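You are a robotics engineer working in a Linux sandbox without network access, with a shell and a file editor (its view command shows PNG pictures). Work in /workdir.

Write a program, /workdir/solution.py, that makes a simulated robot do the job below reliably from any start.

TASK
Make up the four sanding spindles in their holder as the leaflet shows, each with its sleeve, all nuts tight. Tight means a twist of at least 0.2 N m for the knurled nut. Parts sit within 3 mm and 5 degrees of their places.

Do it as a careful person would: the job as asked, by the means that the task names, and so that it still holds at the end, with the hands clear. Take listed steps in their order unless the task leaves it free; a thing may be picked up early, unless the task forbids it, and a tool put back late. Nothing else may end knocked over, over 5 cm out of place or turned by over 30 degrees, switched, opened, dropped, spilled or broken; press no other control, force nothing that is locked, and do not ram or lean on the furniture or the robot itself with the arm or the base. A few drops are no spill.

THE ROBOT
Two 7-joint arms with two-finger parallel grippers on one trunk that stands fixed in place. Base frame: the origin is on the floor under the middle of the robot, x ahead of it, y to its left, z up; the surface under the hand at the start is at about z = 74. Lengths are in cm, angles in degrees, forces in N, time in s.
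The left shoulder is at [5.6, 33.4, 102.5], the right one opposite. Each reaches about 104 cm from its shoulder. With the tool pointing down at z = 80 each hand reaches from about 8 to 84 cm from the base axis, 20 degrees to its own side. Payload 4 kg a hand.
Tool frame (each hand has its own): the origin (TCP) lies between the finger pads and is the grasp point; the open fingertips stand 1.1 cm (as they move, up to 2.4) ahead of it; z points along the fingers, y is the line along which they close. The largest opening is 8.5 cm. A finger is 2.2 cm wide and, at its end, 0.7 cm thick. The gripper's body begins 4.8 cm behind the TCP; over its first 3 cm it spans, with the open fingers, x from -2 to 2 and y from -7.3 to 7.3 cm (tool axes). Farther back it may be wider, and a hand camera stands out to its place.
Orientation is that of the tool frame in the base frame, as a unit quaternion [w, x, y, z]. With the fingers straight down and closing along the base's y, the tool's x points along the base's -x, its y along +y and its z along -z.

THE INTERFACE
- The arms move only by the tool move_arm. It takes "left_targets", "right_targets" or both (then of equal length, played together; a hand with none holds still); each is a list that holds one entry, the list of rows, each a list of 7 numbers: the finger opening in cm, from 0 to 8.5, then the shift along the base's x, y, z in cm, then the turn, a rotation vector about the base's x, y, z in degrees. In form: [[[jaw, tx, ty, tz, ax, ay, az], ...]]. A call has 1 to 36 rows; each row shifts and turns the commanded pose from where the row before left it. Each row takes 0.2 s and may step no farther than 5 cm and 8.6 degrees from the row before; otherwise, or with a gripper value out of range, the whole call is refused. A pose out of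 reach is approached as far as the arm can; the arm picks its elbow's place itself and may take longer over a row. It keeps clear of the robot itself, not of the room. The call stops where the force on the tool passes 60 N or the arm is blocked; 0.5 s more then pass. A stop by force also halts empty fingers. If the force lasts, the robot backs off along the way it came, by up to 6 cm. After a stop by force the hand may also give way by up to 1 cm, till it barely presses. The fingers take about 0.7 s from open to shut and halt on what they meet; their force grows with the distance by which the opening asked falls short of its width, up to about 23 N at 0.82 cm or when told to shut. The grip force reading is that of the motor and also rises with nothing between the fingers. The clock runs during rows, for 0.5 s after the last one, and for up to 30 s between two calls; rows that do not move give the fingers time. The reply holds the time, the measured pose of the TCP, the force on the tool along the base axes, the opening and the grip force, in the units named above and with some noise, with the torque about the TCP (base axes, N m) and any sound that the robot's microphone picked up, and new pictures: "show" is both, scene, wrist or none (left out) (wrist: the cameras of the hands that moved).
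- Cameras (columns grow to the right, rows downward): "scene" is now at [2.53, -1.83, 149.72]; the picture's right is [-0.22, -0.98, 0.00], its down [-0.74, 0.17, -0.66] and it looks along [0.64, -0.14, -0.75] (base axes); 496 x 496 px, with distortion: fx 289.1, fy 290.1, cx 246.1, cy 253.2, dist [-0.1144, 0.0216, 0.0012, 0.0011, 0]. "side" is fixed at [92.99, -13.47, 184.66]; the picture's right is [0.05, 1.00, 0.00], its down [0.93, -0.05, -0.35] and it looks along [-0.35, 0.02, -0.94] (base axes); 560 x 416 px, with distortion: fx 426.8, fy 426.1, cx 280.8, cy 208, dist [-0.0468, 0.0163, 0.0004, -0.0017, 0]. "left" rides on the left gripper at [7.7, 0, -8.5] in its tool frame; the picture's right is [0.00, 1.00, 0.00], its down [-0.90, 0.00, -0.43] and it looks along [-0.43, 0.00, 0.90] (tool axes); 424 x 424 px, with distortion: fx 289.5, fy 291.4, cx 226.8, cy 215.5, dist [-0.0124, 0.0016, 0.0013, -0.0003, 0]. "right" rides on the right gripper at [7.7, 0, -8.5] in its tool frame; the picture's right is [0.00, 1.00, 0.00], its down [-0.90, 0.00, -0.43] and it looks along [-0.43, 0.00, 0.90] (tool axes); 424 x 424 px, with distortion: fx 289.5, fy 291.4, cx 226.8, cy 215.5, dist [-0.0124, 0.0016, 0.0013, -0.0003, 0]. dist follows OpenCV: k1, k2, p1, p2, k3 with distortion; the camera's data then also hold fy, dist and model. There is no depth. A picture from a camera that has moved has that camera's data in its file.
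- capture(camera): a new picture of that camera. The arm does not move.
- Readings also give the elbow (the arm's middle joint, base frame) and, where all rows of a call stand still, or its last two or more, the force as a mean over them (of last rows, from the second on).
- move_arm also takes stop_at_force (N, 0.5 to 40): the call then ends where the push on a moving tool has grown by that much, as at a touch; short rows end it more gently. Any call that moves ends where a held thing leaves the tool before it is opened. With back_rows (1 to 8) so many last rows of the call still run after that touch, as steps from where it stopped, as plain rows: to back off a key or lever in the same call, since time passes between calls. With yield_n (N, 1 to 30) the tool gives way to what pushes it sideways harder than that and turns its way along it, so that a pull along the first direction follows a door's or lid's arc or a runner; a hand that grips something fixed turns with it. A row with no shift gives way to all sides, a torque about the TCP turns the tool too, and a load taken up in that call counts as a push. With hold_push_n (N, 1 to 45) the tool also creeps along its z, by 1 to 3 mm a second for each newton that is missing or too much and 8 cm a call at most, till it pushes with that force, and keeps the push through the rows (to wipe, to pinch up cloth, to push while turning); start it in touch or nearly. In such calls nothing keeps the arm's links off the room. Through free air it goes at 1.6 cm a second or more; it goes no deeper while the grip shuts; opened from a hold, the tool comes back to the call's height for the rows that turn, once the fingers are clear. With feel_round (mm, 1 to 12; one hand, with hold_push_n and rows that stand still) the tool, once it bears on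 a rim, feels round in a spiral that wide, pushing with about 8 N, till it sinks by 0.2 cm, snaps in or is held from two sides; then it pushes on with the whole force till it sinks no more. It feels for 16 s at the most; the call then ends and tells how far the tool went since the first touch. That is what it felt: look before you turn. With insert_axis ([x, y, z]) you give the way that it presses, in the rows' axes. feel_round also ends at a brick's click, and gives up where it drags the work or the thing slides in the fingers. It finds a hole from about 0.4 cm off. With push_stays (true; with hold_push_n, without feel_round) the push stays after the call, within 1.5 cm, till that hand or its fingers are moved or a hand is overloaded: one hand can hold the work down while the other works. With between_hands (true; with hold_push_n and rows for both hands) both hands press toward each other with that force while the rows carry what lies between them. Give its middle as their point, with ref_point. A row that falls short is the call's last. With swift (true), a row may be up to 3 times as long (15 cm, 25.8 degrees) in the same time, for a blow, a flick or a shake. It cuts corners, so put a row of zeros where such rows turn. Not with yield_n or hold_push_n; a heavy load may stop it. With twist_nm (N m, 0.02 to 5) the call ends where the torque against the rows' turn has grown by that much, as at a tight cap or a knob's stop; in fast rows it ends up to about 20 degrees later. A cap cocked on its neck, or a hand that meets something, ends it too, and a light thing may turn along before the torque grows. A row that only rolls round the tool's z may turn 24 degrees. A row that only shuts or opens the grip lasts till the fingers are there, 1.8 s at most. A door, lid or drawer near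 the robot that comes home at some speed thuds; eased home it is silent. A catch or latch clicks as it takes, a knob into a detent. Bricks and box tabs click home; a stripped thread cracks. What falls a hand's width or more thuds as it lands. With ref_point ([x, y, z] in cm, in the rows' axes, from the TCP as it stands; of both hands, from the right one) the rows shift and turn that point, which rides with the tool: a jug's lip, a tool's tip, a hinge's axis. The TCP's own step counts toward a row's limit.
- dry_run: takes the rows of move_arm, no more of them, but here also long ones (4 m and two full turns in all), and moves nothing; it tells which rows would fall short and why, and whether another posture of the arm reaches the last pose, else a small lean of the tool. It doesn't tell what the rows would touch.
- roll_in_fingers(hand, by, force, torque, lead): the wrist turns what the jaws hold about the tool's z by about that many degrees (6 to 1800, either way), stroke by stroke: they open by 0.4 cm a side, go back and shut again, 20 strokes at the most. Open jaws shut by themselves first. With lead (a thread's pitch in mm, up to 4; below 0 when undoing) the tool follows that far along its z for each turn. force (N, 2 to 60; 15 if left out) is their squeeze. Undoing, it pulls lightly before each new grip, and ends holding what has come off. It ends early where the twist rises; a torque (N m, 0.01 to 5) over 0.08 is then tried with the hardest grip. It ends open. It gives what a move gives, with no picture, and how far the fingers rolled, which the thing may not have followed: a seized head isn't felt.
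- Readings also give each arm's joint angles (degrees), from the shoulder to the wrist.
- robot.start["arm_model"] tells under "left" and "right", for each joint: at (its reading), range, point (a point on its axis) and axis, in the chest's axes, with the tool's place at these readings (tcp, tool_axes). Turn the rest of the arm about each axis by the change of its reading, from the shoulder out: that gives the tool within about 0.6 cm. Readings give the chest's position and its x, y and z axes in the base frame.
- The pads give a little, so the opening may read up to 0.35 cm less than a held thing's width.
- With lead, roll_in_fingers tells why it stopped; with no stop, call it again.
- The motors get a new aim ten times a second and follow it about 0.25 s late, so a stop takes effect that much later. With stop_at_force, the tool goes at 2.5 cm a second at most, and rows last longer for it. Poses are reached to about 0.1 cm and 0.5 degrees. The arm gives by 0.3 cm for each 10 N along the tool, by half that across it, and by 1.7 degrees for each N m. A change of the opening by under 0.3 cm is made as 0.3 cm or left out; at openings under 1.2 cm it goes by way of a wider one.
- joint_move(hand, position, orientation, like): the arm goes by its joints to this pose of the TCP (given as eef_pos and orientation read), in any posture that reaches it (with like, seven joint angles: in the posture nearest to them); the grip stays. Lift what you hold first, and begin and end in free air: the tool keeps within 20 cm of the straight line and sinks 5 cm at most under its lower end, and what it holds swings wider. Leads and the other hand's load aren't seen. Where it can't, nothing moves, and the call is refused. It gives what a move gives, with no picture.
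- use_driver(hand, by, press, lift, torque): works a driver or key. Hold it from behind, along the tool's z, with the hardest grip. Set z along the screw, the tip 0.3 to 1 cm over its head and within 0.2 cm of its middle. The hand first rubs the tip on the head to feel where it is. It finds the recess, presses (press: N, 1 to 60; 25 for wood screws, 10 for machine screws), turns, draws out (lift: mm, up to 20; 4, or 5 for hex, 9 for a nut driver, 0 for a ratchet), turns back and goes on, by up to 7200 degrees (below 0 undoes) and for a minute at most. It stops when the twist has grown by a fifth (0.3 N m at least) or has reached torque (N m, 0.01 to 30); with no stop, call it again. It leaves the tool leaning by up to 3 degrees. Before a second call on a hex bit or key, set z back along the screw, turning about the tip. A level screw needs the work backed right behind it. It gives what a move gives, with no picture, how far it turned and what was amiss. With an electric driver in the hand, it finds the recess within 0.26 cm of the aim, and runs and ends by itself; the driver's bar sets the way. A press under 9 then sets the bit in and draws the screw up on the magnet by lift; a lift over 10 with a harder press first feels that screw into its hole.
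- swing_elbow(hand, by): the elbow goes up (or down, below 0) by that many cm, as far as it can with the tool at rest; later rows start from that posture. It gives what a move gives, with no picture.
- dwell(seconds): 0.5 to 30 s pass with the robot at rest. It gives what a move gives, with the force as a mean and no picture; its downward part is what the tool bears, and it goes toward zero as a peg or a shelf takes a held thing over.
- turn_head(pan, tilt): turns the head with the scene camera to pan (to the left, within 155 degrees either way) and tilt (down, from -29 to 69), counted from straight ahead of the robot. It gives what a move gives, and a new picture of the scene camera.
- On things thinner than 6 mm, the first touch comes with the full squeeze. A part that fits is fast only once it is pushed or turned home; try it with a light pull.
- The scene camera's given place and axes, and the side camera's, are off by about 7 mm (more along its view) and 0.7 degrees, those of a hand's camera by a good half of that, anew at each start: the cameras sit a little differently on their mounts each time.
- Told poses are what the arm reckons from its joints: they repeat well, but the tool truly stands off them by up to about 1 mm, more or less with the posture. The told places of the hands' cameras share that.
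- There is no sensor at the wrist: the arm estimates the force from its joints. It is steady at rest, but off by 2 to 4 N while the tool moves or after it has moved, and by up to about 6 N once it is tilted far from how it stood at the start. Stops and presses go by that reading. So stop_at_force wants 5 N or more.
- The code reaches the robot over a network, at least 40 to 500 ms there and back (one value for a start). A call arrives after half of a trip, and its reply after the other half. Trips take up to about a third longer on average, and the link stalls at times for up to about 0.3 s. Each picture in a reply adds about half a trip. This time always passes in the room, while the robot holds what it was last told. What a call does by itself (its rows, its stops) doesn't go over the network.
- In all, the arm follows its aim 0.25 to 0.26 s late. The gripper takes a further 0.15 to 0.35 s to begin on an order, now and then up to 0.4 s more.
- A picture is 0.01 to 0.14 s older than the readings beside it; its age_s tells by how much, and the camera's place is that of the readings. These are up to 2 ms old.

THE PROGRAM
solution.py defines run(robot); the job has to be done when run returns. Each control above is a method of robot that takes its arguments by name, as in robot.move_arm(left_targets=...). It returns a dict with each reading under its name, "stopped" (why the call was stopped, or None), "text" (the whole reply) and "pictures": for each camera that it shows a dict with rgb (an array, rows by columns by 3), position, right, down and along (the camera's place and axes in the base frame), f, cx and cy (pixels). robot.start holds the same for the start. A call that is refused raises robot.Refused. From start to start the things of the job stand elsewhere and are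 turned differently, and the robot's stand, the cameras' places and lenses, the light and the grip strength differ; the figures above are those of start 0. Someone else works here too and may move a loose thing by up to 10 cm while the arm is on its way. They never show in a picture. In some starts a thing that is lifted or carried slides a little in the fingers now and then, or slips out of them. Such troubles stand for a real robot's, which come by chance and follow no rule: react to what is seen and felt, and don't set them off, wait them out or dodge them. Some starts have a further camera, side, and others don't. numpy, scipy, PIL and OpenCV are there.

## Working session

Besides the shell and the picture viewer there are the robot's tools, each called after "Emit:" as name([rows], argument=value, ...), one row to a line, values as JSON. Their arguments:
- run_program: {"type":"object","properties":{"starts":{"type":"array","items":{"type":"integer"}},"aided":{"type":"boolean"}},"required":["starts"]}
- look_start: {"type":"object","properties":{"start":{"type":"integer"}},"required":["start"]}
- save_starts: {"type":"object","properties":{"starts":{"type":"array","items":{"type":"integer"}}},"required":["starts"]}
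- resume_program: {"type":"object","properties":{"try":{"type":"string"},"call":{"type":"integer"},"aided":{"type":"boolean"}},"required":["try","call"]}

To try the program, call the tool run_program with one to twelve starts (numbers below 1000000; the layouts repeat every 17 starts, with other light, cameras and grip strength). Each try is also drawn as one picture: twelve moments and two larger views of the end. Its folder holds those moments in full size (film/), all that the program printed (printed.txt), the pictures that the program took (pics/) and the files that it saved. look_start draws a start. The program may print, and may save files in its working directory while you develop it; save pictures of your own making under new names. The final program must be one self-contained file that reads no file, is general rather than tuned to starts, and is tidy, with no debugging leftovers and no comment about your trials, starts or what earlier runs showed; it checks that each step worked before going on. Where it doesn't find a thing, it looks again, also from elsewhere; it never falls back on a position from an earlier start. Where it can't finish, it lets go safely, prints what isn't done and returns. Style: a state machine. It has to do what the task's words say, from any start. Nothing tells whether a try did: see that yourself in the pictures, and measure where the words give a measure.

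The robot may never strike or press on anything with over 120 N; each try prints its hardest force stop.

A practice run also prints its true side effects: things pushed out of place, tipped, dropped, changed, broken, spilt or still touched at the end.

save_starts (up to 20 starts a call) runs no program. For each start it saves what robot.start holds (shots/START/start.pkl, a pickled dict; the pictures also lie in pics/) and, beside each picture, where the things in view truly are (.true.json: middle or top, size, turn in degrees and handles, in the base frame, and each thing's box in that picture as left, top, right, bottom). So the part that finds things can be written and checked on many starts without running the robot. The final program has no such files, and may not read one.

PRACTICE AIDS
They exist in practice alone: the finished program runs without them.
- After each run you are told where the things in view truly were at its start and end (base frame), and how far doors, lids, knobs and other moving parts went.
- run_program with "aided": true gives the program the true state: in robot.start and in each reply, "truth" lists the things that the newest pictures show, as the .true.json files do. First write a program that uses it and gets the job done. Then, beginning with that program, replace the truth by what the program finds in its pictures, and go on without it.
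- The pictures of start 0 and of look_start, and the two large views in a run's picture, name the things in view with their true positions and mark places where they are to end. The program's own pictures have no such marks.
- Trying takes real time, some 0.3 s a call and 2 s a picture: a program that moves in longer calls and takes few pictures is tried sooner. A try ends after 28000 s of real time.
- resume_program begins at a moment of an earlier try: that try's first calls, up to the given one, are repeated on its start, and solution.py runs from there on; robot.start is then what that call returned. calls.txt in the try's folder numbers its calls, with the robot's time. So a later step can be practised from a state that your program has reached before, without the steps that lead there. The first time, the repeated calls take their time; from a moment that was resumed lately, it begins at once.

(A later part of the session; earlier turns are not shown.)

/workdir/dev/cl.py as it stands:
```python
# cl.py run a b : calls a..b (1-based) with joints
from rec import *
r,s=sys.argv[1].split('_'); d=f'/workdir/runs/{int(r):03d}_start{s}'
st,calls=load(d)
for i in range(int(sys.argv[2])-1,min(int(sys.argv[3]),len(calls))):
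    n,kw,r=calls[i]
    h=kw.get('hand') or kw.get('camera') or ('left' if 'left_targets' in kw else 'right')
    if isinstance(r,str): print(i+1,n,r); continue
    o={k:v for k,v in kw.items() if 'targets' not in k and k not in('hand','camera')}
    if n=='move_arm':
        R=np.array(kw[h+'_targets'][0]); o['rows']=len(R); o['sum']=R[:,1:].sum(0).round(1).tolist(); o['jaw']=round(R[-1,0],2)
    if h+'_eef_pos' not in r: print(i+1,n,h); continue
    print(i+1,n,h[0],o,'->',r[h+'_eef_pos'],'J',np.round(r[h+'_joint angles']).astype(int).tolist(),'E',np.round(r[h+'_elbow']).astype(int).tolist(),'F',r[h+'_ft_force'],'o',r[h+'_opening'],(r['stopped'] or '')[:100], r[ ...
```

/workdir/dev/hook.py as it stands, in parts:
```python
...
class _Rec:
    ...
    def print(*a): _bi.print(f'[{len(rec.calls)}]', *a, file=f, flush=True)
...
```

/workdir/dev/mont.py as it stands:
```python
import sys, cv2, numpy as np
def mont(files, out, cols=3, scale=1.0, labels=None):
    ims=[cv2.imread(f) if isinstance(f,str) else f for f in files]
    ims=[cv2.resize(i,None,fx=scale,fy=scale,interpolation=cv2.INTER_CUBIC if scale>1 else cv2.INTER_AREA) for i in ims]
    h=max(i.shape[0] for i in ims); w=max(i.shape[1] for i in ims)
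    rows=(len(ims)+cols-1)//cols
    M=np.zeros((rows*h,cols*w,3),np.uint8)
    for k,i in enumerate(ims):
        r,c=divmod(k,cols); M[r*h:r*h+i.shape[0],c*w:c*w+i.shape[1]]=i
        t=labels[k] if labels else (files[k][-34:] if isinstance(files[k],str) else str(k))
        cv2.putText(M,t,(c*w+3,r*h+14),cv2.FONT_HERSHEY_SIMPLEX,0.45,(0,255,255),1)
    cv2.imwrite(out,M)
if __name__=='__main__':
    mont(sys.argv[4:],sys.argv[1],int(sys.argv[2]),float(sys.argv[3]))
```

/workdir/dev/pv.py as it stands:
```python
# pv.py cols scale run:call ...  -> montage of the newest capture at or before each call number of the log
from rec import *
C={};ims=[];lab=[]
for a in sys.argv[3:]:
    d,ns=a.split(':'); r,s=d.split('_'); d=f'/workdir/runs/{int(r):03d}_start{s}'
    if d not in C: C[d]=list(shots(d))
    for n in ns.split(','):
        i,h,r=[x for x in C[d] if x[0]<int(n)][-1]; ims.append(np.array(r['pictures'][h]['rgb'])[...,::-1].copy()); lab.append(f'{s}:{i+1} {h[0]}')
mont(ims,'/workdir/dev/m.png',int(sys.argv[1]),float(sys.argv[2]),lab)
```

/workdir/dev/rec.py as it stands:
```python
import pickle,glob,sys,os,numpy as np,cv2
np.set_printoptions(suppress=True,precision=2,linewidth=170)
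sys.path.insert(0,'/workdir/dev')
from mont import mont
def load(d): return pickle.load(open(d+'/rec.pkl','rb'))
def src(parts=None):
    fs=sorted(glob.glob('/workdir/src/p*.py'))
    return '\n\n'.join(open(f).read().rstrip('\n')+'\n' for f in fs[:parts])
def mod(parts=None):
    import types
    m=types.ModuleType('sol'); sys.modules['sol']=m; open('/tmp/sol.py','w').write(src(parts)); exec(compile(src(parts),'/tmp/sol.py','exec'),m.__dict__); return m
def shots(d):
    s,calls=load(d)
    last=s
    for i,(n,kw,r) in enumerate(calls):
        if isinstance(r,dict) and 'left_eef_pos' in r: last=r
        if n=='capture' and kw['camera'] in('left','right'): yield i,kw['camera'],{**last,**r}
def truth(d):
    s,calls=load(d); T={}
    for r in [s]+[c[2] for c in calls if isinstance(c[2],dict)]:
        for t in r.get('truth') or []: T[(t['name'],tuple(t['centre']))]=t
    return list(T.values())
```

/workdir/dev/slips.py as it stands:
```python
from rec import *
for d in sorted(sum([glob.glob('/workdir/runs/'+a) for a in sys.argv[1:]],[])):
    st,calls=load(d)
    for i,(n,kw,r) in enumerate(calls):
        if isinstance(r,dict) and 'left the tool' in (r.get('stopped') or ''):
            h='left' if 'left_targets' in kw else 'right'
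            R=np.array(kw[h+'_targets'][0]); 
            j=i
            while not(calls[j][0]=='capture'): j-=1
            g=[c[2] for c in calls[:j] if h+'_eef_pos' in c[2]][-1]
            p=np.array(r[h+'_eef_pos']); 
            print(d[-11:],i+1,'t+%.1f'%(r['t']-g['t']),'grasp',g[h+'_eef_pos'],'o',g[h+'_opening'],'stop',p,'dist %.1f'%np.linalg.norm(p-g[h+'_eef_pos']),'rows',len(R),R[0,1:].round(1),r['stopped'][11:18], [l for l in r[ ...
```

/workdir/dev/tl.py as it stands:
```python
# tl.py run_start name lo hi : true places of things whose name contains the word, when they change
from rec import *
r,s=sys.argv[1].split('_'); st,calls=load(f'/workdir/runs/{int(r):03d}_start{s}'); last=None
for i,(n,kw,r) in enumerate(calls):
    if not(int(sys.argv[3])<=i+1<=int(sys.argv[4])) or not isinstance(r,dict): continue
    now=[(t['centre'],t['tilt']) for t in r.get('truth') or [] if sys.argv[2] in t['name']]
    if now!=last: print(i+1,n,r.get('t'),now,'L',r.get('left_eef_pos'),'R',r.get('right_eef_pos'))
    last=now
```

View /workdir/dev/m.png

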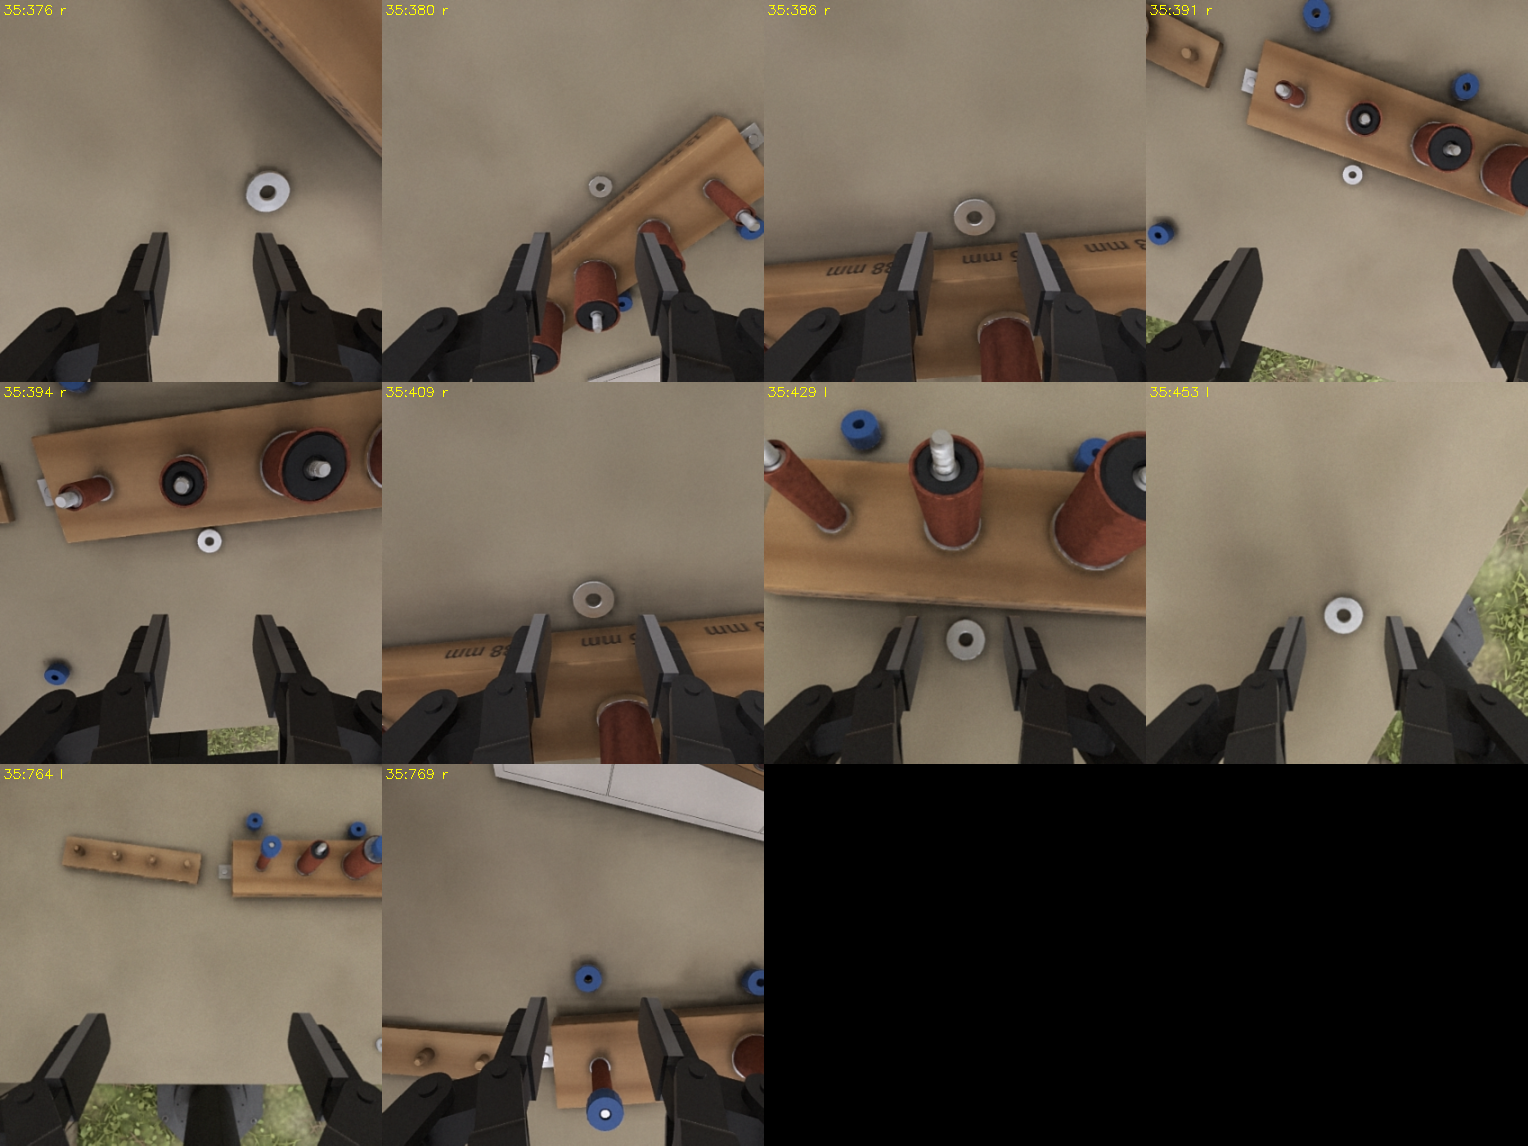

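```bash
cd /workdir; python3 dev/tl.py 20_37 'nut' 570 578 | cut -c1-260; sed -n '/^\[305\]/,/^\[345\]/p' runs/020_start37/log.txt | cut -c1-150; grep -n -A12 '^\[313\]' runs/020_start37/log.txt | cut -c1-150|head -20; python3 dev/cl.py 20_37 304 316 | cut -c1-200; python3 dev/pv.py 4 0.9 20_37:303,318,582,586,590,594,745,750
```

```text
570 move_arm 1192.4 [([61.5, 29.9, 74.7], 0), ([69.5, -2.8, 74.7], 0), ([52.8, -12.0, 82.9], 0), ([65.8, 17.9, 74.7], 0)] L [61.5, 29.96, 76.87] R [33.14, -56.13, 101.97]
571 move_arm 1193.9 [([61.5, 29.9, 74.8], 0), ([69.5, -2.8, 74.7], 0), ([52.8, -12.0, 82.9], 0), ([65.8, 17.9, 74.7], 0)] L [61.5, 29.95, 76.86] R [33.14, -56.13, 101.97]
573 move_arm 1197.2 [([61.3, 29.9, 88.9], 0), ([69.5, -2.8, 74.7], 0), ([52.8, -12.0, 82.9], 0), ([65.8, 17.9, 74.7], 0)] L [61.38, 29.98, 91.04] R [33.14, -56.13, 101.97]
574 move_arm 1198.9 [([56.8, 19.8, 75.7], 15), ([69.5, -2.8, 74.7], 0), ([52.8, -12.0, 82.9], 0), ([65.8, 17.9, 74.7], 0)] L [54.67, 15.81, 91.12] R [33.15, -56.13, 101.96]
575 move_arm 1200.5 [([58.1, 19.8, 75.4], 90), ([69.5, -2.8, 74.7], 0), ([52.8, -12.0, 82.9], 0), ([65.8, 17.9, 74.7], 0)] L [54.66, 15.81, 91.12] R [33.14, -56.13, 101.97]
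104:[313] medium sleeve on the medium spindle: the part does not go on
105-[314] t570 recover right [ 52.75 -26.84  90.98] F[-1.0, 2.2, 0.3] foot 12.45
106-[320]    let go at -0.08 F[-0.3, 1.5, 1.7]
107-[322] t586 set_down right [ 38.98 -25.97  90.95] F[-0.8, 2.3, -0.4]
108-[322] t586 choose right [ 39.05 -25.96  73.99] w165 l0 c0.0
109-[326] t590 approach right [ 38.97 -25.92  83.57] F[-0.5, 0.4, 0.1]
110-[330] t596 measure_held [ 39.07 -25.92  73.99] d[-0.01 -0.01  0.  ] tilt 0.0 g0.01 s1.00 v0.62 o4.17 gf12.8
111-[330] t596 grasp right [ 39.07 -25.94  78.51] F[-1.1, 1.0, 0.8] foot 0.00
112-[335] t603 measure_held [ 52.88 -26.9   85.14] d[-0.    0.01  0.  ] tilt 0.3 g0.01 s0.88 v0.65 o4.17 gf12.9
113-[336] t605 align right [ 52.84 -26.89  88.65] F[-0.4, 0.2, 0.5] foot 10.14
114-[340]    let go at 3.20 F[-1.2, -1.4, 2.2]
115-[342] t626 fit right [ 52.88 -26.89  91.03] F[-0.4, 1.6, -0.8]
116-[345]    on spindle [-0.    0.01  0.03] tilt 0 s1.00 v1.00
304 move_arm r {'rows': 4, 'sum': [0.0, 0.0, -1.0, 0.0, 0.0, -0.0], 'jaw': np.float64(3.88)} -> [52.86, -26.95, 88.77] J [-3, 33, -16, 94, 10, 54, 74] E [28, -35, 138] F [-0.5, -0.2, 2.2] o 4.21  
305 move_arm r {'stop_at_force': 6.0, 'rows': 36, 'sum': [0.0, 0.0, -7.0, 0.0, 0.0, 0.0], 'jaw': np.float64(3.88)} -> [52.81, -26.92, 86.47] J [-3, 35, -15, 96, 11, 51, 74] E [30, -35, 137] F [-0.8, 1
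306 move_arm r {'stop_at_force': 6.0, 'rows': 36, 'sum': [0.0, 0.0, -3.6, 0.0, 0.0, 0.0], 'jaw': np.float64(3.88)} -> [52.8, -26.92, 86.46] J [-3, 35, -15, 96, 11, 51, 74] E [30, -35, 137] F [-1.2, 1.
307 move_arm r {'hold_push_n': 7, 'feel_round': 3, 'rows': 2, 'sum': [0.0, 0.0, 0.0, 0.0, 0.0, 0.0], 'jaw': np.float64(3.88)} -> [52.71, -27.08, 85.63] J [-3, 34, -15, 98, 11, 48, 73] E [30, -35, 137]
308 move_arm r {'stop_at_force': 6.0, 'rows': 22, 'sum': [0.0, 0.0, -4.3, 0.0, 0.0, 0.0], 'jaw': np.float64(3.88)} -> [52.7, -27.08, 85.61] J [-3, 35, -15, 98, 11, 48, 73] E [30, -35, 137] F [-0.3, 0.
309 move_arm r {'stop_at_force': 6.0, 'rows': 36, 'sum': [0.0, 0.0, -3.6, 0.0, 0.0, 0.0], 'jaw': np.float64(3.88)} -> [52.7, -27.07, 85.59] J [-3, 35, -15, 98, 12, 48, 73] E [30, -35, 137] F [-0.1, 0.
310 move_arm r {'hold_push_n': 7, 'feel_round': 3, 'rows': 2, 'sum': [0.0, 0.0, 0.0, 0.0, 0.0, 0.0], 'jaw': np.float64(3.88)} -> [52.8, -27.02, 85.07] J [-3, 36, -15, 98, 12, 48, 72] E [30, -35, 137] 
311 move_arm r {'stop_at_force': 6.0, 'rows': 19, 'sum': [0.0, 0.0, -3.7, 0.0, 0.0, 0.0], 'jaw': np.float64(3.88)} -> [52.8, -27.01, 85.04] J [-3, 36, -15, 98, 12, 48, 72] E [30, -35, 137] F [-1.5, 0.
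312 move_arm r {'stop_at_force': 6.0, 'rows': 36, 'sum': [0.0, 0.0, -3.5, 0.0, 0.0, 0.0], 'jaw': np.float64(3.88)} -> [52.81, -27.02, 85.0] J [-3, 36, -15, 98, 12, 48, 72] E [30, -35, 137] F [-1.4, 0.
313 move_arm r {'hold_push_n': 7, 'feel_round': 3, 'rows': 2, 'sum': [0.0, 0.0, 0.0, 0.0, 0.0, 0.0], 'jaw': np.float64(3.88)} -> [52.72, -26.88, 81.67] J [-2, 39, -14, 99, 13, 44, 70] E [32, -34, 135]
314 move_arm r {'rows': 7, 'sum': [0.0, 0.0, 9.3, 0.0, 0.2, 0.0], 'jaw': np.float64(3.88)} -> [52.75, -26.84, 90.98] J [-3, 31, -16, 93, 10, 58, 73] E [27, -35, 139] F [-1.0, 2.2, 0.3] o 4.21  
315 move_arm r {'rows': 11, 'sum': [-13.7, 0.9, -0.0, 0.1, -0.1, -77.0], 'jaw': np.float64(3.88)} -> [38.97, -25.98, 90.96] J [11, 15, -1, 118, 0, 48, 1] E [17, -31, 143] F [0.7, 0.2, 0.6] o 4.21  
316 capture right
```

View /workdir/dev/m.png

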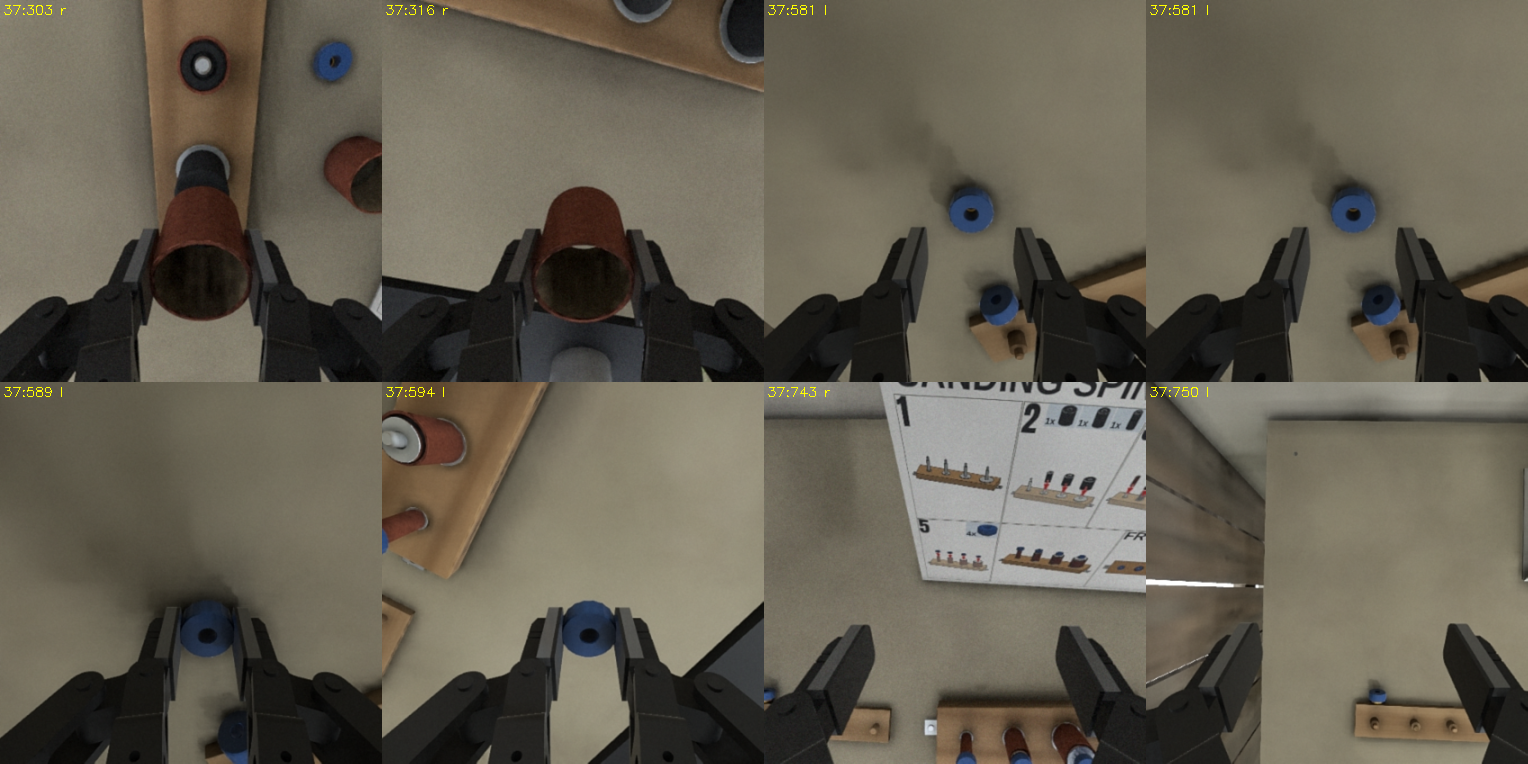

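```bash
cd /workdir; python3 dev/tl.py 20_37 'medium s' 298 316 | cut -c1-160; sed -n '/===== medium sleeve/,/^\[313\]/p' runs/020_start37/log.txt | cut -c1-160; python3 - <<'E'
import sys; sys.path.insert(0,'dev')
from rec import *
st,calls=load('runs/020_start37')
for i in range(304,313): print(i+1, calls[i][2]['stopped'], calls[i][2]['right_ft_force'], calls[i][2]['text'][-200:].split('\n')[-1][:200])
print([t for t in calls[574][2]['truth'] if 'stand' in t['name'] or 'nut' in t['name']])
E
cat src/p1_view.py
```

```text
298 capture None [([38.9, -22.1, 76.5], 0)] L None R None
299 move_arm 526.2 [([39.1, -22.2, 89.1], 0)] L [38.0, 25.04, 101.94] R [39.09, -22.11, 91.11]
300 move_arm 528.8 [([53.0, -27.1, 89.0], 0)] L [37.99, 25.04, 101.94] R [52.93, -26.98, 91.03]
302 move_arm 531.0 [([52.8, -27.0, 87.7], 0)] L [38.0, 25.04, 101.94] R [52.83, -26.95, 89.77]
304 move_arm 532.9 [([52.9, -27.0, 86.7], 0)] L [38.0, 25.04, 101.94] R [52.86, -26.95, 88.77]
305 move_arm 536.7 [([52.8, -27.0, 84.5], 1)] L [38.01, 25.04, 101.94] R [52.81, -26.92, 86.47]
306 move_arm 538.4 [([52.8, -27.0, 84.4], 1)] L [38.0, 25.04, 101.94] R [52.8, -26.92, 86.46]
307 move_arm 547.5 [([52.8, -27.1, 83.6], 3)] L [38.01, 25.04, 101.94] R [52.71, -27.08, 85.63]
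310 move_arm 557.4 [([52.8, -27.1, 83.1], 2)] L [38.0, 25.04, 101.94] R [52.8, -27.02, 85.07]
312 move_arm 560.5 [([52.8, -27.1, 83.0], 2)] L [38.0, 25.04, 101.94] R [52.81, -27.02, 85.0]
313 move_arm 568.0 [([52.8, -26.9, 79.7], 0)] L [38.0, 25.04, 101.94] R [52.72, -26.88, 81.67]
314 move_arm 570.1 [([52.8, -26.9, 89.0], 0)] L [38.0, 25.04, 101.94] R [52.75, -26.84, 90.98]
315 move_arm 573.1 [([39.0, -26.0, 89.0], 0)] L [38.01, 25.04, 101.93] R [38.97, -25.98, 90.96]
[262] t462 next_step ===== medium sleeve on the medium spindle
[262] t462 choose left [ 30.26 -26.78  73.99] w165 l0 c2.5
[270] t476 approach left [ 30.34 -26.85  83.73] F[0.5, 1.5, -1.5]
[277] t486 measure_held [ 30.41 -26.82  73.99] d[ 0.02 -0.04  0.  ] tilt 0.0 g0.01 s1.00 v0.66 o4.21 gf14.0
[277] t486 grasp left [ 30.38 -26.79  78.53] F[-1.7, -2.5, -1.4] foot 0.00
[284]    let go at 0.02 F[1.8, 0.1, 0.6]
[286] t504 set_down left [ 38.91 -21.99  90.94] F[0.7, -0.1, -1.6]
[286] t504 choose right [ 38.95 -22.07  73.99] w165 l0 c0.0
[293] t516 approach right [ 38.99 -22.08  83.54] F[-0.4, 0.1, 0.9]
[298] t523 measure_held [ 38.99 -22.02  73.99] d[ 0.06  0.06 -0.  ] tilt 0.0 g0.01 s1.00 v0.65 o4.21 gf16.5
[298] t523 grasp right [ 38.98 -22.03  78.53] F[0.5, 0.5, 2.9] foot 0.00
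[303] t531 measure_held [ 52.82 -26.92  85.23] d[0. 0. 0.] tilt 0.1 g0.00 s0.98 v0.65 o4.21 gf16.4
[304] t533 align right [ 52.86 -26.95  88.77] F[-0.5, -0.2, 2.2] foot 10.24
[313] medium sleeve on the medium spindle: the part does not go on
305 stopped in row 15 (right hand): the force on the tool changed by as much as was asked; the commanded pose now lies on the row's line, as far along as the tool got [-0.8, 1.2, 0.1] stopped in row 15 (right hand): the force on the tool changed by as much as was asked; the commanded pose now lies on the row's line, as far along as the tool got
306 stopped in row 5 (right hand): the force on the tool changed by as much as was asked; the commanded pose now lies on the row's line, as far along as the tool got [-1.2, 1.2, 0.5] stopped in row 5 (right hand): the force on the tool changed by as much as was asked; the commanded pose now lies on the row's line, as far along as the tool got
307 stopped in row 2 (right hand): it sank and bears again, or is held from two sides; the commanded pose is now the measured one [0.1, 0.9, 0.3] stopped in row 2 (right hand): it sank and bears again, or is held from two sides; the commanded pose is now the measured one
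308 stopped in row 4 (right hand): the force on the tool changed by as much as was asked; the commanded pose now lies on the row's line, as far along as the tool got [-0.3, 0.8, 0.6] stopped in row 4 (right hand): the force on the tool changed by as much as was asked; the commanded pose now lies on the row's line, as far along as the tool got
309 stopped in row 5 (right hand): the force on the tool changed by as much as was asked; the commanded pose now lies on the row's line, as far along as the tool got [-0.1, 0.8, 0.6] stopped in row 5 (right hand): the force on the tool changed by as much as was asked; the commanded pose now lies on the row's line, as far along as the tool got
310 stopped in row 2 (right hand): it sank and bears again, or is held from two sides; the commanded pose is now the measured one [-1.8, 0.6, 0.5] stopped in row 2 (right hand): it sank and bears again, or is held from two sides; the commanded pose is now the measured one
311 stopped in row 3 (right hand): the force on the tool changed by as much as was asked; the commanded pose now lies on the row's line, as far along as the tool got [-1.5, 0.6, 0.2] stopped in row 3 (right hand): the force on the tool changed by as much as was asked; the commanded pose now lies on the row's line, as far along as the tool got
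312 stopped in row 5 (right hand): the force on the tool changed by as much as was asked; the commanded pose now lies on the row's line, as far along as the tool got [-1.4, 0.6, 0.4] stopped in row 5 (right hand): the force on the tool changed by as much as was asked; the commanded pose now lies on the row's line, as far along as the tool got
313 stopped in row 2 (right hand): it sank and bears again, or is held from two sides; the commanded pose is now the measured one [-0.4, 1.0, 2.5] stopped in row 2 (right hand): it sank and bears again, or is held from two sides; the commanded pose is now the measured one
[{'name': 'knurled nut', 'centre': [58.1, 19.8, 75.4], 'size': [2.7, 2.7, 1.5], 'yaw': 88.0, 'tilt': 90, 'foot_top_z': [73.6, 77.1]}, {'name': 'knurled nut', 'centre': [69.5, -2.8, 74.7], 'size': [2.7, 2.7, 1.5], 'yaw': -55.0, 'tilt': 0, 'foot_top_z': [74.0, 75.5]}, {'name': 'knurled nut', 'centre': [52.8, -12.0, 82.9], 'size': [2.7, 2.7, 1.5], 'yaw': -136.0, 'tilt': 0, 'foot_top_z': [82.2, 83.7]}, {'name': 'knurled nut', 'centre': [65.8, 17.9, 74.7], 'size': [2.7, 2.7, 1.5], 'yaw': 161.0, 'tilt': 0, 'foot_top_z': [74.0, 75.5]}, {'name': 'washer stand', 'centre': [53.8, 11.7, 75.4], 'size': [23.0, 5.0, 2.8], 'yaw': -92.0, 'tilt': 0, 'foot_top_z': [74.0, 76.8]}]
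# ---------------------------------------------------------------- pictures

class View:
    """A picture of a hand camera. `mount` is that camera's shift and turn off its told place."""

    def __init__(self, picture, tcp, opening, mount):
        self.rgb = np.asarray(picture["rgb"], np.float32)
        self.tcp, self.opening, self.mount = np.array(tcp, float), opening, mount
        u, _, vt = np.linalg.svd(np.column_stack([picture[k] for k in ("right", "down", "along")]))
        self.tool = u @ vt @ CAMERA_AXES.T
        self.focus = np.array([picture["f"], picture.get("fy", picture["f"])])
        self.centre = np.array([picture["cx"], picture["cy"]])
        self.dist = np.array(picture.get("dist", np.zeros(5)), float)
        self.place()
        self.fingers = self.cover([self.tcp + b @ self.tool.T for b in finger_blocks(opening)], 2)
        self._sort_colours()

    def place(self, mount=None):
        mount = self.mount if mount is None else mount
        self.eye = self.tcp + self.tool @ (CAMERA_AT + CAMERA_AXES @ mount[:3])
        self.axes = self.tool @ CAMERA_AXES @ Rotation.from_rotvec(np.radians(mount[3:])).as_matrix()

    def project(self, points):
        local = (np.asarray(points, float) - self.eye) @ self.axes
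        flat = np.clip(local[..., :2] / np.maximum(local[..., 2:], 0.05), -2.5, 2.5)
        x, y = flat[..., 0], flat[..., 1]
        k1, k2, p1, p2, k3 = self.dist
        r2 = np.minimum(x * x + y * y, 1.5)
        gain = 1 + r2 * (k1 + r2 * (k2 + r2 * k3))
        bent = np.stack([x * gain + 2 * p1 * x * y + p2 * (r2 + 2 * x * x),
                         y * gain + 2 * p2 * x * y + p1 * (r2 + 2 * y * y)], -1)
        return bent * self.focus + self.centre

    def onto(self, pixels, z):
        """Where the rays through these pixels meet the level z; rays that are too flat are cut short."""
        matrix = np.array([[self.focus[0], 0, self.centre[0]], [0, self.focus[1], self.centre[1]], [0, 0, 1]])
        flat = cv2.undistortPoints(np.asarray(pixels, float).reshape(-1, 1, 2), matrix, self.dist)[:, 0]
        rays = np.c_[flat, np.ones(len(flat))] @ self.axes.T
        return self.eye + rays * (self.eye[2] - z) / np.maximum(-rays[:, 2:], 0.2)

    def cover(self, solids, margin=0):
        """Mask of the pixels that the hulls of these sets of points cover."""
        mask = np.zeros(self.rgb.shape[:2], np.uint8)
        for points in solids:
            cv2.fillConvexPoly(mask, cv2.convexHull(np.int32(self.project(points).round())), 1)
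        return grow(mask, margin)

    def sample(self, image, pixels, outside=0.0):
        return map_coordinates(np.asarray(image, np.float32), [pixels[..., 1], pixels[..., 0]], order=1, cval=outside)

    def lay_flat(self, images, grid):
        """The images as they fall on a level grid of points."""
        pixels = self.project(grid).astype(np.float32)
        return [cv2.remap(np.asarray(image, np.float32), pixels, None, cv2.INTER_LINEAR) for image in images]

    def _sort_colours(self):
        """Sorts the pixels by their colour relative to the table top, the commonest pale dull colour."""
        logs = np.log(cv2.GaussianBlur(self.rgb, (0, 0), 0.8) + 4)
        tones = np.dstack([logs[..., 0] - logs[..., 1], logs[..., 2] - logs[..., 1], logs.mean(2)])
        some = tones[~self.fingers][::7]
        some = some[some[:, 2] > np.median(some[:, 2]) - 0.5]
        votes, reds, blues = np.histogram2d(some[:, 0], some[:, 1], bins=40, range=[[-0.2, 0.3], [-0.4, 0.1]])
        i, j = np.unravel_index(cv2.GaussianBlur(votes, (0, 0), 1.5).argmax(), votes.shape)
        near = np.hypot(some[:, 0] - reds[i], some[:, 1] - blues[j]) < 0.06
        red, blue, light = np.moveaxis(tones - np.median(some[near], axis=0), 2, 0)
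        self.warmth = red - blue
        self.blue = self.warmth < -0.6
        self.red = (red + 0.8 * blue > 0.08) & (red > 0.07)
        self.dark = (light < -0.8) & ~self.blue
        self.brass = (blue + 1.2 * red < -0.17) & (red > 0) & ~self.dark
        plain = ~(self.blue | self.dark | self.brass | (red + 0.8 * blue > 0.2))
        self.wood = plain & (self.warmth > 0.22) & (red > 0.08)
        self.pale = plain & (blue - 0.5 * red > 0.075)
        self.paper = self.pale & (light > 0.05)
        self.table = plain & (np.abs(red) < 0.08) & (np.abs(blue + 0.02) < 0.09)

    def colour_of(self, family):
        return {"drum": self.dark & ~self.red, "sleeve": self.red, "washer": self.pale,
                "nut": self.blue | self.dark & (self.warmth < -0.25)}[family]

    def contrast(self, family):
        """Images of which one at least rises from a part of this family to its surroundings."""
        red, green, blue = np.moveaxis(self.rgb, 2, 0)
        if family == "drum":
            return [green]
        if family == "sleeve":
            return [2.25 * green - red - blue]
        if family == "nut":
            ratio = 60 * np.log((red + 10) / (blue + 10))     # cut off, so that a wall in shade counts like the top
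            return [np.maximum(ratio - np.median(ratio[self.table]), -27)]
        return [3 * (red - blue), -0.4 * green] if family == "washer" else [3 * (red - blue)]


def grow(mask, margin):
    mask = np.asarray(mask, np.uint8)
    if margin:
        mask = cv2.dilate(mask, cv2.getStructuringElement(cv2.MORPH_ELLIPSE, (2 * margin + 1,) * 2))
    return mask.astype(bool)


def level_grid(low, high, cell, z):
    xs, ys = (np.arange(a, b, cell) for a, b in zip(low, high))
    return np.stack(np.meshgrid(xs, ys, [z], indexing="ij"), -1)[:, :, 0]


def outline(view, points, count=80):
    """Spots along the outline of a convex solid, their pixels, and the outward normals there."""
    pixels = view.project(points)
    hull = cv2.convexHull(pixels.astype(np.float32), returnPoints=False)[:, 0]
    hull = np.append(hull, hull[0])
    run = np.r_[0, np.cumsum(np.linalg.norm(np.diff(pixels[hull], axis=0), axis=1))]
    stops = np.linspace(0, run[-1], count, endpoint=False)
    spots = np.column_stack([np.interp(stops, run, points[hull, k]) for k in range(3)])
    pixels = view.project(spots)
    normals = (np.roll(pixels, -1, 0) - np.roll(pixels, 1, 0))[:, ::-1] * [1, -1]
    normals /= np.linalg.norm(normals, axis=1, keepdims=True) + 1e-9
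    return spots, pixels, normals * np.sign(((pixels - pixels.mean(0)) * normals).sum())


def find_edges(view, images, pixels, normals, reach):
    """Along each normal: how far out the steepest rise of the images lies, and how steep it is."""
    steps = np.arange(-reach - 2, reach + 2.01, 0.25)
    profiles = [view.sample(image, pixels[:, None] + steps[:, None] * normals[:, None]) for image in images]
    slope = 4 * gaussian_filter1d(profiles, 3, axis=2, order=1, mode="nearest").max(0)
    peak = slope[:, 8:-8].argmax(1) + 8
    before, at, after = (slope[np.arange(len(peak)), peak + k] for k in (-2, 0, 2))
    offset = steps[peak] + 0.5 * np.clip(0.5 * (before - after) / np.minimum(before - 2 * at + after, -1e-6), -1, 1)
    return offset, np.where((peak > 8) & (peak < len(steps) - 9), at, 0.0)


def in_sight(view, pixels, hidden, border=5):
    size = np.array(view.rgb.shape[1::-1])
    return ((pixels > border) & (pixels < size - 1 - border)).all(-1) & (view.sample(hidden, pixels, 1) < 0.5)


def fit_solid(view, solid, hidden, slack, reach=(4, 3, 2), yaw=0.0):
    """Moves a solid until its outline lies on edges of the picture.

    `slack` tells how far x, y, z, the tilts about x and y, and the radius may be off at the outset;
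    x points along `yaw`. With x along a lying solid, the first tilt is its turn on the table.
    """
    images = view.contrast(solid.kind.family)
    if solid.kind is NUT and not solid.upright:
        hidden = hidden | grow(view.brass, 1)
    slack = np.array(slack, float) * [1, 1, 1, math.radians(1), math.radians(1), 1]
    axes = turn("z", yaw)
    hinges = np.array([np.cross(axes[:, 1], solid.axis), axes[:, 1]])
    change, fitted = np.zeros(6), solid
    for width in reach:
        spots, pixels, normals = outline(view, fitted.points())
        seen = in_sight(view, pixels, hidden)
        offset, steepness = find_edges(view, images, pixels, normals, width)
        found = seen & (steepness > 3)
        if found.sum() < 8:
            return replace(solid, support=0.0, visible=seen.mean())
        arm = spots - fitted.middle
        radial = arm - np.outer(arm @ fitted.axis, fitted.axis)
        radial /= np.linalg.norm(radial, axis=1, keepdims=True) + 1e-9
        motions = [*axes.T, np.cross(hinges[0], arm), np.cross(hinges[1], arm), radial]
        jacobian = np.column_stack([((view.project(spots + 1e-3 * m) - pixels) * normals).sum(1) * 1e3
                                    for m in motions]) * slack
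        wanted, rest = offset + jacobian @ change, offset
        for spread in np.geomspace(width, 0.6, 8):
            weight = found / (1 + (rest / spread) ** 2) ** 2
            change = np.linalg.solve(jacobian.T * weight @ jacobian + np.eye(6), jacobian.T * weight @ wanted)
            rest = wanted - jacobian @ change
        moved = change * slack
        axis = Rotation.from_rotvec(moved[3:5] @ hinges).apply(solid.axis)
        fitted = replace(solid, foot=solid.middle + axes @ moved[:3] - axis * solid.kind.height / 2, axis=axis,
                         grown=solid.grown + moved[5], visible=seen.mean(),
                         support=(found & (np.abs(rest) < 1.2)).sum() / seen.sum())
    return fitted
```

```bash
cd /workdir; python3 dev/slips.py '020*' | cut -c1-200; cat > dev/tq.py <<'E'
# twists of the finishing strokes, and the nut's true turn during and after them
from rec import *
for d in sorted(glob.glob('/workdir/runs/'+sys.argv[1])):
    st,calls=load(d); print(d[-11:])
    i=0
    while i<len(calls):
        n,kw,r=calls[i]; key=next((k for k in kw if k.endswith('_targets')),None)
        if key and len(kw[key][0])>=4 and kw[key][0][0][0]==0 and kw[key][0][0][1:4]==[0,0,0] and kw[key][0][0][6]<=-7:
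            h=key[:-8]; j=i
            while calls[j][1].get(key,[[[1]]])[0][0][0]==0: j+=1
            m=np.array([c[2][h+'_moment'][2] for c in calls[i:j]]); p=r[h+'_eef_pos']
            def ny(c):
                y=[t['yaw'] for t in c[2].get('truth') or [] if 'nut' in t['name'] and np.hypot(t['centre'][0]-p[0],t['centre'][1]-p[1])<1]
                return int(y[0]) if y else None
            k=i
            while calls[k][0]!='roll_in_fingers': k-=1
            q=k
            while calls[q-1][0]=='roll_in_fingers': q-=1
            rolled=[float(c[2]['text'].split('fingers rolled: ')[1].split()[0]) for c in calls[q:k+1]]
            F=np.array([c[2][h+'_ft_force'] for c in calls[i:j]])
            print(f"  {i+1} {h[0]} gf{r[h+'_grip_force']:.0f} mean {m.mean():.2f} top {np.sort(m)[-3:]} nut {ny(calls[q-1])},{ny(calls[k])},{ny(calls[i-1])},{ny(calls[i])},{ny(calls[j-1])},{ny(calls[j+3])} rolled {int(sum(rolled))}/{int(rolled[-1])} z{p[2]} F{np.abs(F).max(0)}")
            i=j
        i+=1
E
python3 dev/tq.py '020*' | cut -c1-150
```

```text
020_start34 417 t+1.7 grasp [49.06, -18.14, 76.13] o 4.81 stop [ 49.05 -18.17  82.1 ] dist 6.0 rows 10 [-0.   0.   1.5  0.  -0.   0.1] row 5 ( []
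020_start34 433 t+1.8 grasp [49.06, -18.24, 76.14] o 4.77 stop [ 49.03 -18.25  83.99] dist 7.9 rows 10 [ 0.  -0.   1.5 -0.   0.   0.1] row 6 ( []
020_start35 103 t+5.4 grasp [78.07, -29.87, 78.63] o 3.72 stop [ 54.94 -14.09  91.05] dist 30.6 rows 10 [-2.3  1.6  0.   0.  -0.   1.4] row 10  []
020_start35 278 t+2.6 grasp [56.86, -25.42, 78.5] o 4.26 stop [ 56.92 -25.5   91.14] dist 12.6 rows 9 [ 0.  -0.   1.4  0.1 -0.3  0.1] row 9 ( ['heard: thud']
020_start35 291 t+1.9 grasp [56.82, -25.51, 78.58] o 4.26 stop [ 56.82 -25.55  86.19] dist 7.6 rows 9 [-0.   0.   1.4  0.1 -0.2  0. ] row 6 ( []
020_start35 438 t+4.1 grasp [60.53, -15.27, 76.61] o 2.28 stop [ 59.19 -20.67  90.87] dist 15.3 rows 5 [-0.6 -2.4 -0.  -0.   0.1 -6. ] row 3 ( ['heard: thud']
020_start37 574 t+5.0 grasp [61.5, 29.95, 76.86] o 2.61 stop [54.67 15.81 91.12] dist 21.2 rows 6 [-1.3 -2.7  0.  -0.  -0.  -2.1] row 6 ( ['heard: thud']
020_start46 69 t+2.7 grasp [50.91, -24.19, 91.05] o 2.34 stop [ 50.92 -24.13  81.79] dist 9.3 rows 7 [ 0.   0.  -1.3 -0.   0.  -0. ] row 7 ( []
020_start46 396 t+2.4 grasp [44.96, -22.21, 91.0] o 3.57 stop [ 44.93 -22.29  80.64] dist 10.4 rows 8 [-0.  -0.  -1.5 -0.2 -0.1 -0.4] row 8 ( []
020_start46 543 t+4.3 grasp [52.22, -13.86, 76.78] o 2.62 stop [ 58.02 -19.21  91.02] dist 16.3 rows 8 [ 1.3 -1.3  0.   0.1 -0.1  6.6] row 5 ( ['heard: thud']
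020_start47 445 t+3.5 grasp [63.12, 12.56, 76.81] o 2.6 stop [63.15 12.5  91.06] dist 14.3 rows 10 [-0.  -0.   1.4  0.   0.3 -0.2] row 10  ['heard: thud']
020_start48 625 t+5.9 grasp [45.01, 19.12, 76.86] o 2.64 stop [45.   -3.51 90.93] dist 26.6 rows 5 [ 0.  -2.7 -0.  -0.1 -0.1 -1.5] row 4 ( ['heard: thud']
020_start34
  490 r gf32 mean 0.22 top [0.33 0.35 0.47] nut 58,-3,-3,-3,-3,-3 rolled 2232/2 z85.18 F[1.8 1.9 3. ]
  545 r gf33 mean 0.23 top [0.35 0.37 0.51] nut 103,91,91,75,69,69 rolled 2163/1 z85.56 F[2.9 3.  3.4]
  626 r gf33 mean 0.19 top [0.33 0.34 0.47] nut 178,161,161,147,143,143 rolled 2164/2 z85.39 F[3.3 2.4 3.5]
  713 r gf33 mean 0.25 top [0.44 0.47 0.5 ] nut 134,114,114,100,97,97 rolled 2164/2 z85.49 F[2.6 1.6 3.8]
020_start35
  625 r gf22 mean 0.09 top [0.23 0.25 0.31] nut -179,-175,-175,135,85,85 rolled 2164/2 z85.31 F[4.8 2.6 2.6]
  709 r gf23 mean 0.16 top [0.31 0.33 0.34] nut -98,-112,-112,-119,-122,-122 rolled 2133/2 z85.79 F[1.9 2.4 1.9]
020_start36
  529 r gf42 mean 0.32 top [0.59 0.61 0.65] nut -53,-153,-153,-176,-179,-180 rolled 2265/1 z85.16 F[2.8 2.4 3.7]
  582 r gf43 mean 0.35 top [0.55 0.55 0.62] nut 170,156,156,134,128,128 rolled 2163/1 z85.59 F[2.2 4.  4.3]
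  643 r gf42 mean 0.37 top [0.54 0.57 0.67] nut 176,152,152,135,131,131 rolled 2162/0 z85.73 F[2.6 2.3 4.2]
  726 r gf43 mean 0.35 top [0.52 0.53 0.54] nut 134,117,117,92,88,88 rolled 2163/1 z85.65 F[2.3 3.  4.3]
020_start37
  532 r gf38 mean 0.23 top [0.43 0.59 0.6 ] nut -13,-111,-111,-132,-136,-136 rolled 2225/2 z84.98 F[1.6 1.5 1.7]
  627 r gf38 mean 0.18 top [0.43 0.43 0.47] nut -156,-170,-170,170,165,165 rolled 2128/1 z85.26 F[2.4 3.  2.6]
  702 r gf39 mean 0.22 top [0.48 0.54 0.56] nut -12,-29,-29,-48,-52,-52 rolled 2164/2 z85.17 F[1.7 2.5 2.5]
020_start38
  441 r gf42 mean 0.44 top [0.6  0.67 0.71] nut 97,-5,-5,-23,-27,-27 rolled 2257/2 z85.15 F[1.4 1.6 2.8]
  502 r gf42 mean 0.42 top [0.51 0.59 0.67] nut 148,133,133,114,108,108 rolled 2163/1 z85.38 F[2.9 2.5 2.4]
  593 r gf42 mean 0.31 top [0.54 0.55 0.56] nut 105,88,88,67,63,63 rolled 2164/2 z85.41 F[2.7 3.8 1.7]
  685 r gf42 mean 0.34 top [0.47 0.52 0.52] nut -60,-78,-78,-99,-103,-103 rolled 2163/2 z85.45 F[1.4 3.8 2.2]
020_start42
  477 r gf40 mean 0.43 top [0.69 0.71 0.71] nut 9,-13,-13,-13,-13,-13 rolled 2182/0 z85.02 F[4.9 2.3 3.1]
  535 r gf40 mean 0.41 top [0.65 0.68 0.69] nut -47,-59,-59,-78,-83,-83 rolled 2164/2 z85.35 F[1.4 1.6 2.2]
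  594 r gf40 mean 0.40 top [0.59 0.6  0.6 ] nut -41,-57,-57,-75,-78,-78 rolled 2164/2 z85.25 F[4.1 1.5 2.1]
  676 r gf40 mean 0.31 top [0.48 0.51 0.56] nut -47,-64,-64,-83,-87,-87 rolled 2163/1 z85.38 F[1.7 2.  2.1]
020_start43
  449 r gf32 mean 0.16 top [0.32 0.36 0.4 ] nut -78,-113,-113,-113,-113,-113 rolled 2192/0 z85.07 F[2.6 2.3 2.4]
  504 r gf32 mean 0.10 top [0.25 0.25 0.29] nut 84,69,69,58,53,53 rolled 2163/1 z85.62 F[2.3 2.2 2.6]
  593 r gf33 mean 0.09 top [0.2  0.2  0.21] nut 174,158,158,146,143,142 rolled 2163/1 z85.37 F[3.2 2.7 2.2]
  672 r gf32 mean 0.14 top [0.31 0.39 0.42] nut 122,107,107,91,88,88 rolled 2173/2 z85.44 F[1.6 5.6 2.8]
020_start46
  505 r gf21 mean 0.18 top [0.31 0.32 0.4 ] nut -133,124,124,122,121,121 rolled 2258/1 z85.28 F[1.3 1.5 2.1]
  577 r gf21 mean 0.14 top [0.27 0.28 0.29] nut -17,-34,-34,-37,-41,-41 rolled 2164/2 z85.48 F[1.5 3.8 1.9]
  654 r gf22 mean 0.14 top [0.26 0.28 0.29] nut -163,179,179,177,174,174 rolled 2164/2 z85.51 F[1.4 2.4 1.6]
  729 r gf22 mean 0.12 top [0.26 0.27 0.31] nut 146,130,130,124,121,121 rolled 2163/1 z85.47 F[4.5 1.6 1.2]
020_start47
  498 r gf22 mean 0.19 top [0.3  0.31 0.43] nut -90,-81,-81,-100,-100,-100 rolled 2163/1 z85.32 F[2.7 4.4 2.9]
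  582 r gf21 mean 0.15 top [0.22 0.28 0.3 ] nut -168,175,175,173,169,169 rolled 2163/1 z85.57 F[3.  5.9 2.5]
  669 r gf21 mean 0.21 top [0.3  0.32 0.38] nut -104,-121,-121,-125,-128,-128 rolled 2164/2 z85.69 F[1.7 2.2 3.9]
  754 r gf21 mean 0.17 top [0.27 0.3  0.31] nut -138,-157,-157,-162,-164,-164 rolled 2179/2 z85.64 F[2.  2.5 3.5]
020_start48
  466 r gf44 mean 0.40 top [0.6  0.62 0.66] nut 178,179,179,176,176,176 rolled 2128/3 z85.1 F[2.6 2.  2. ]
  522 r gf44 mean 0.35 top [0.53 0.54 0.65] nut 178,154,154,143,138,138 rolled 2163/1 z85.31 F[1.9 2.6 1.9]
  582 r gf43 mean 0.24 top [0.43 0.47 0.53] nut 177,160,160,140,137,136 rolled 2128/0 z85.28 F[1.7 3.  1.3]
  736 r gf43 mean 0.33 top [0.46 0.46 0.52] nut -179,163,163,142,138,138 rolled 2172/1 z85.39 F[2.6 4.6 1.3]
020_start49
  485 r gf23 mean 0.08 top [0.17 0.19 0.23] nut 105,91,91,91,91,91 rolled 2172/1 z85.09 F[3.1 0.7 1.3]
  535 r gf23 mean 0.06 top [0.15 0.18 0.18] nut 115,101,101,94,90,90 rolled 2124/1 z85.52 F[3.4 2.6 0.9]
  568 r gf23 mean 0.11 top [0.23 0.24 0.24] nut 90,90,90,89,86,86 rolled 3/2 z85.35 F[3.  1.7 1.2]
  656 r gf22 mean 0.13 top [0.28 0.33 0.33] nut -98,-113,-113,-122,-126,-126 rolled 2164/2 z85.57 F[2.6 3.2 1.6]
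  739 r gf23 mean 0.13 top [0.25 0.26 0.32] nut 146,122,122,120,117,117 rolled 2164/2 z85.5 F[2.1 2.8 1.8]
020_start50
  491 r gf33 mean 0.32 top [0.47 0.49 0.58] nut 103,5,5,-12,-15,-15 rolled 2232/1 z85.1 F[1.7 1.8 1.9]
  550 r gf33 mean 0.32 top [0.51 0.55 0.64] nut -167,179,179,163,158,158 rolled 2164/2 z84.95 F[3.9 1.1 3.8]
  610 r gf32 mean 0.35 top [0.49 0.58 0.59] nut 115,92,92,84,80,80 rolled 2162/1 z85.44 F[2.2 3.2 2. ]
  684 r gf33 mean 0.33 top [0.53 0.54 0.54] nut -90,-107,-107,-124,-128,-128 rolled 2164/2 z85.29 F[2.9 3.3 1.3]
```

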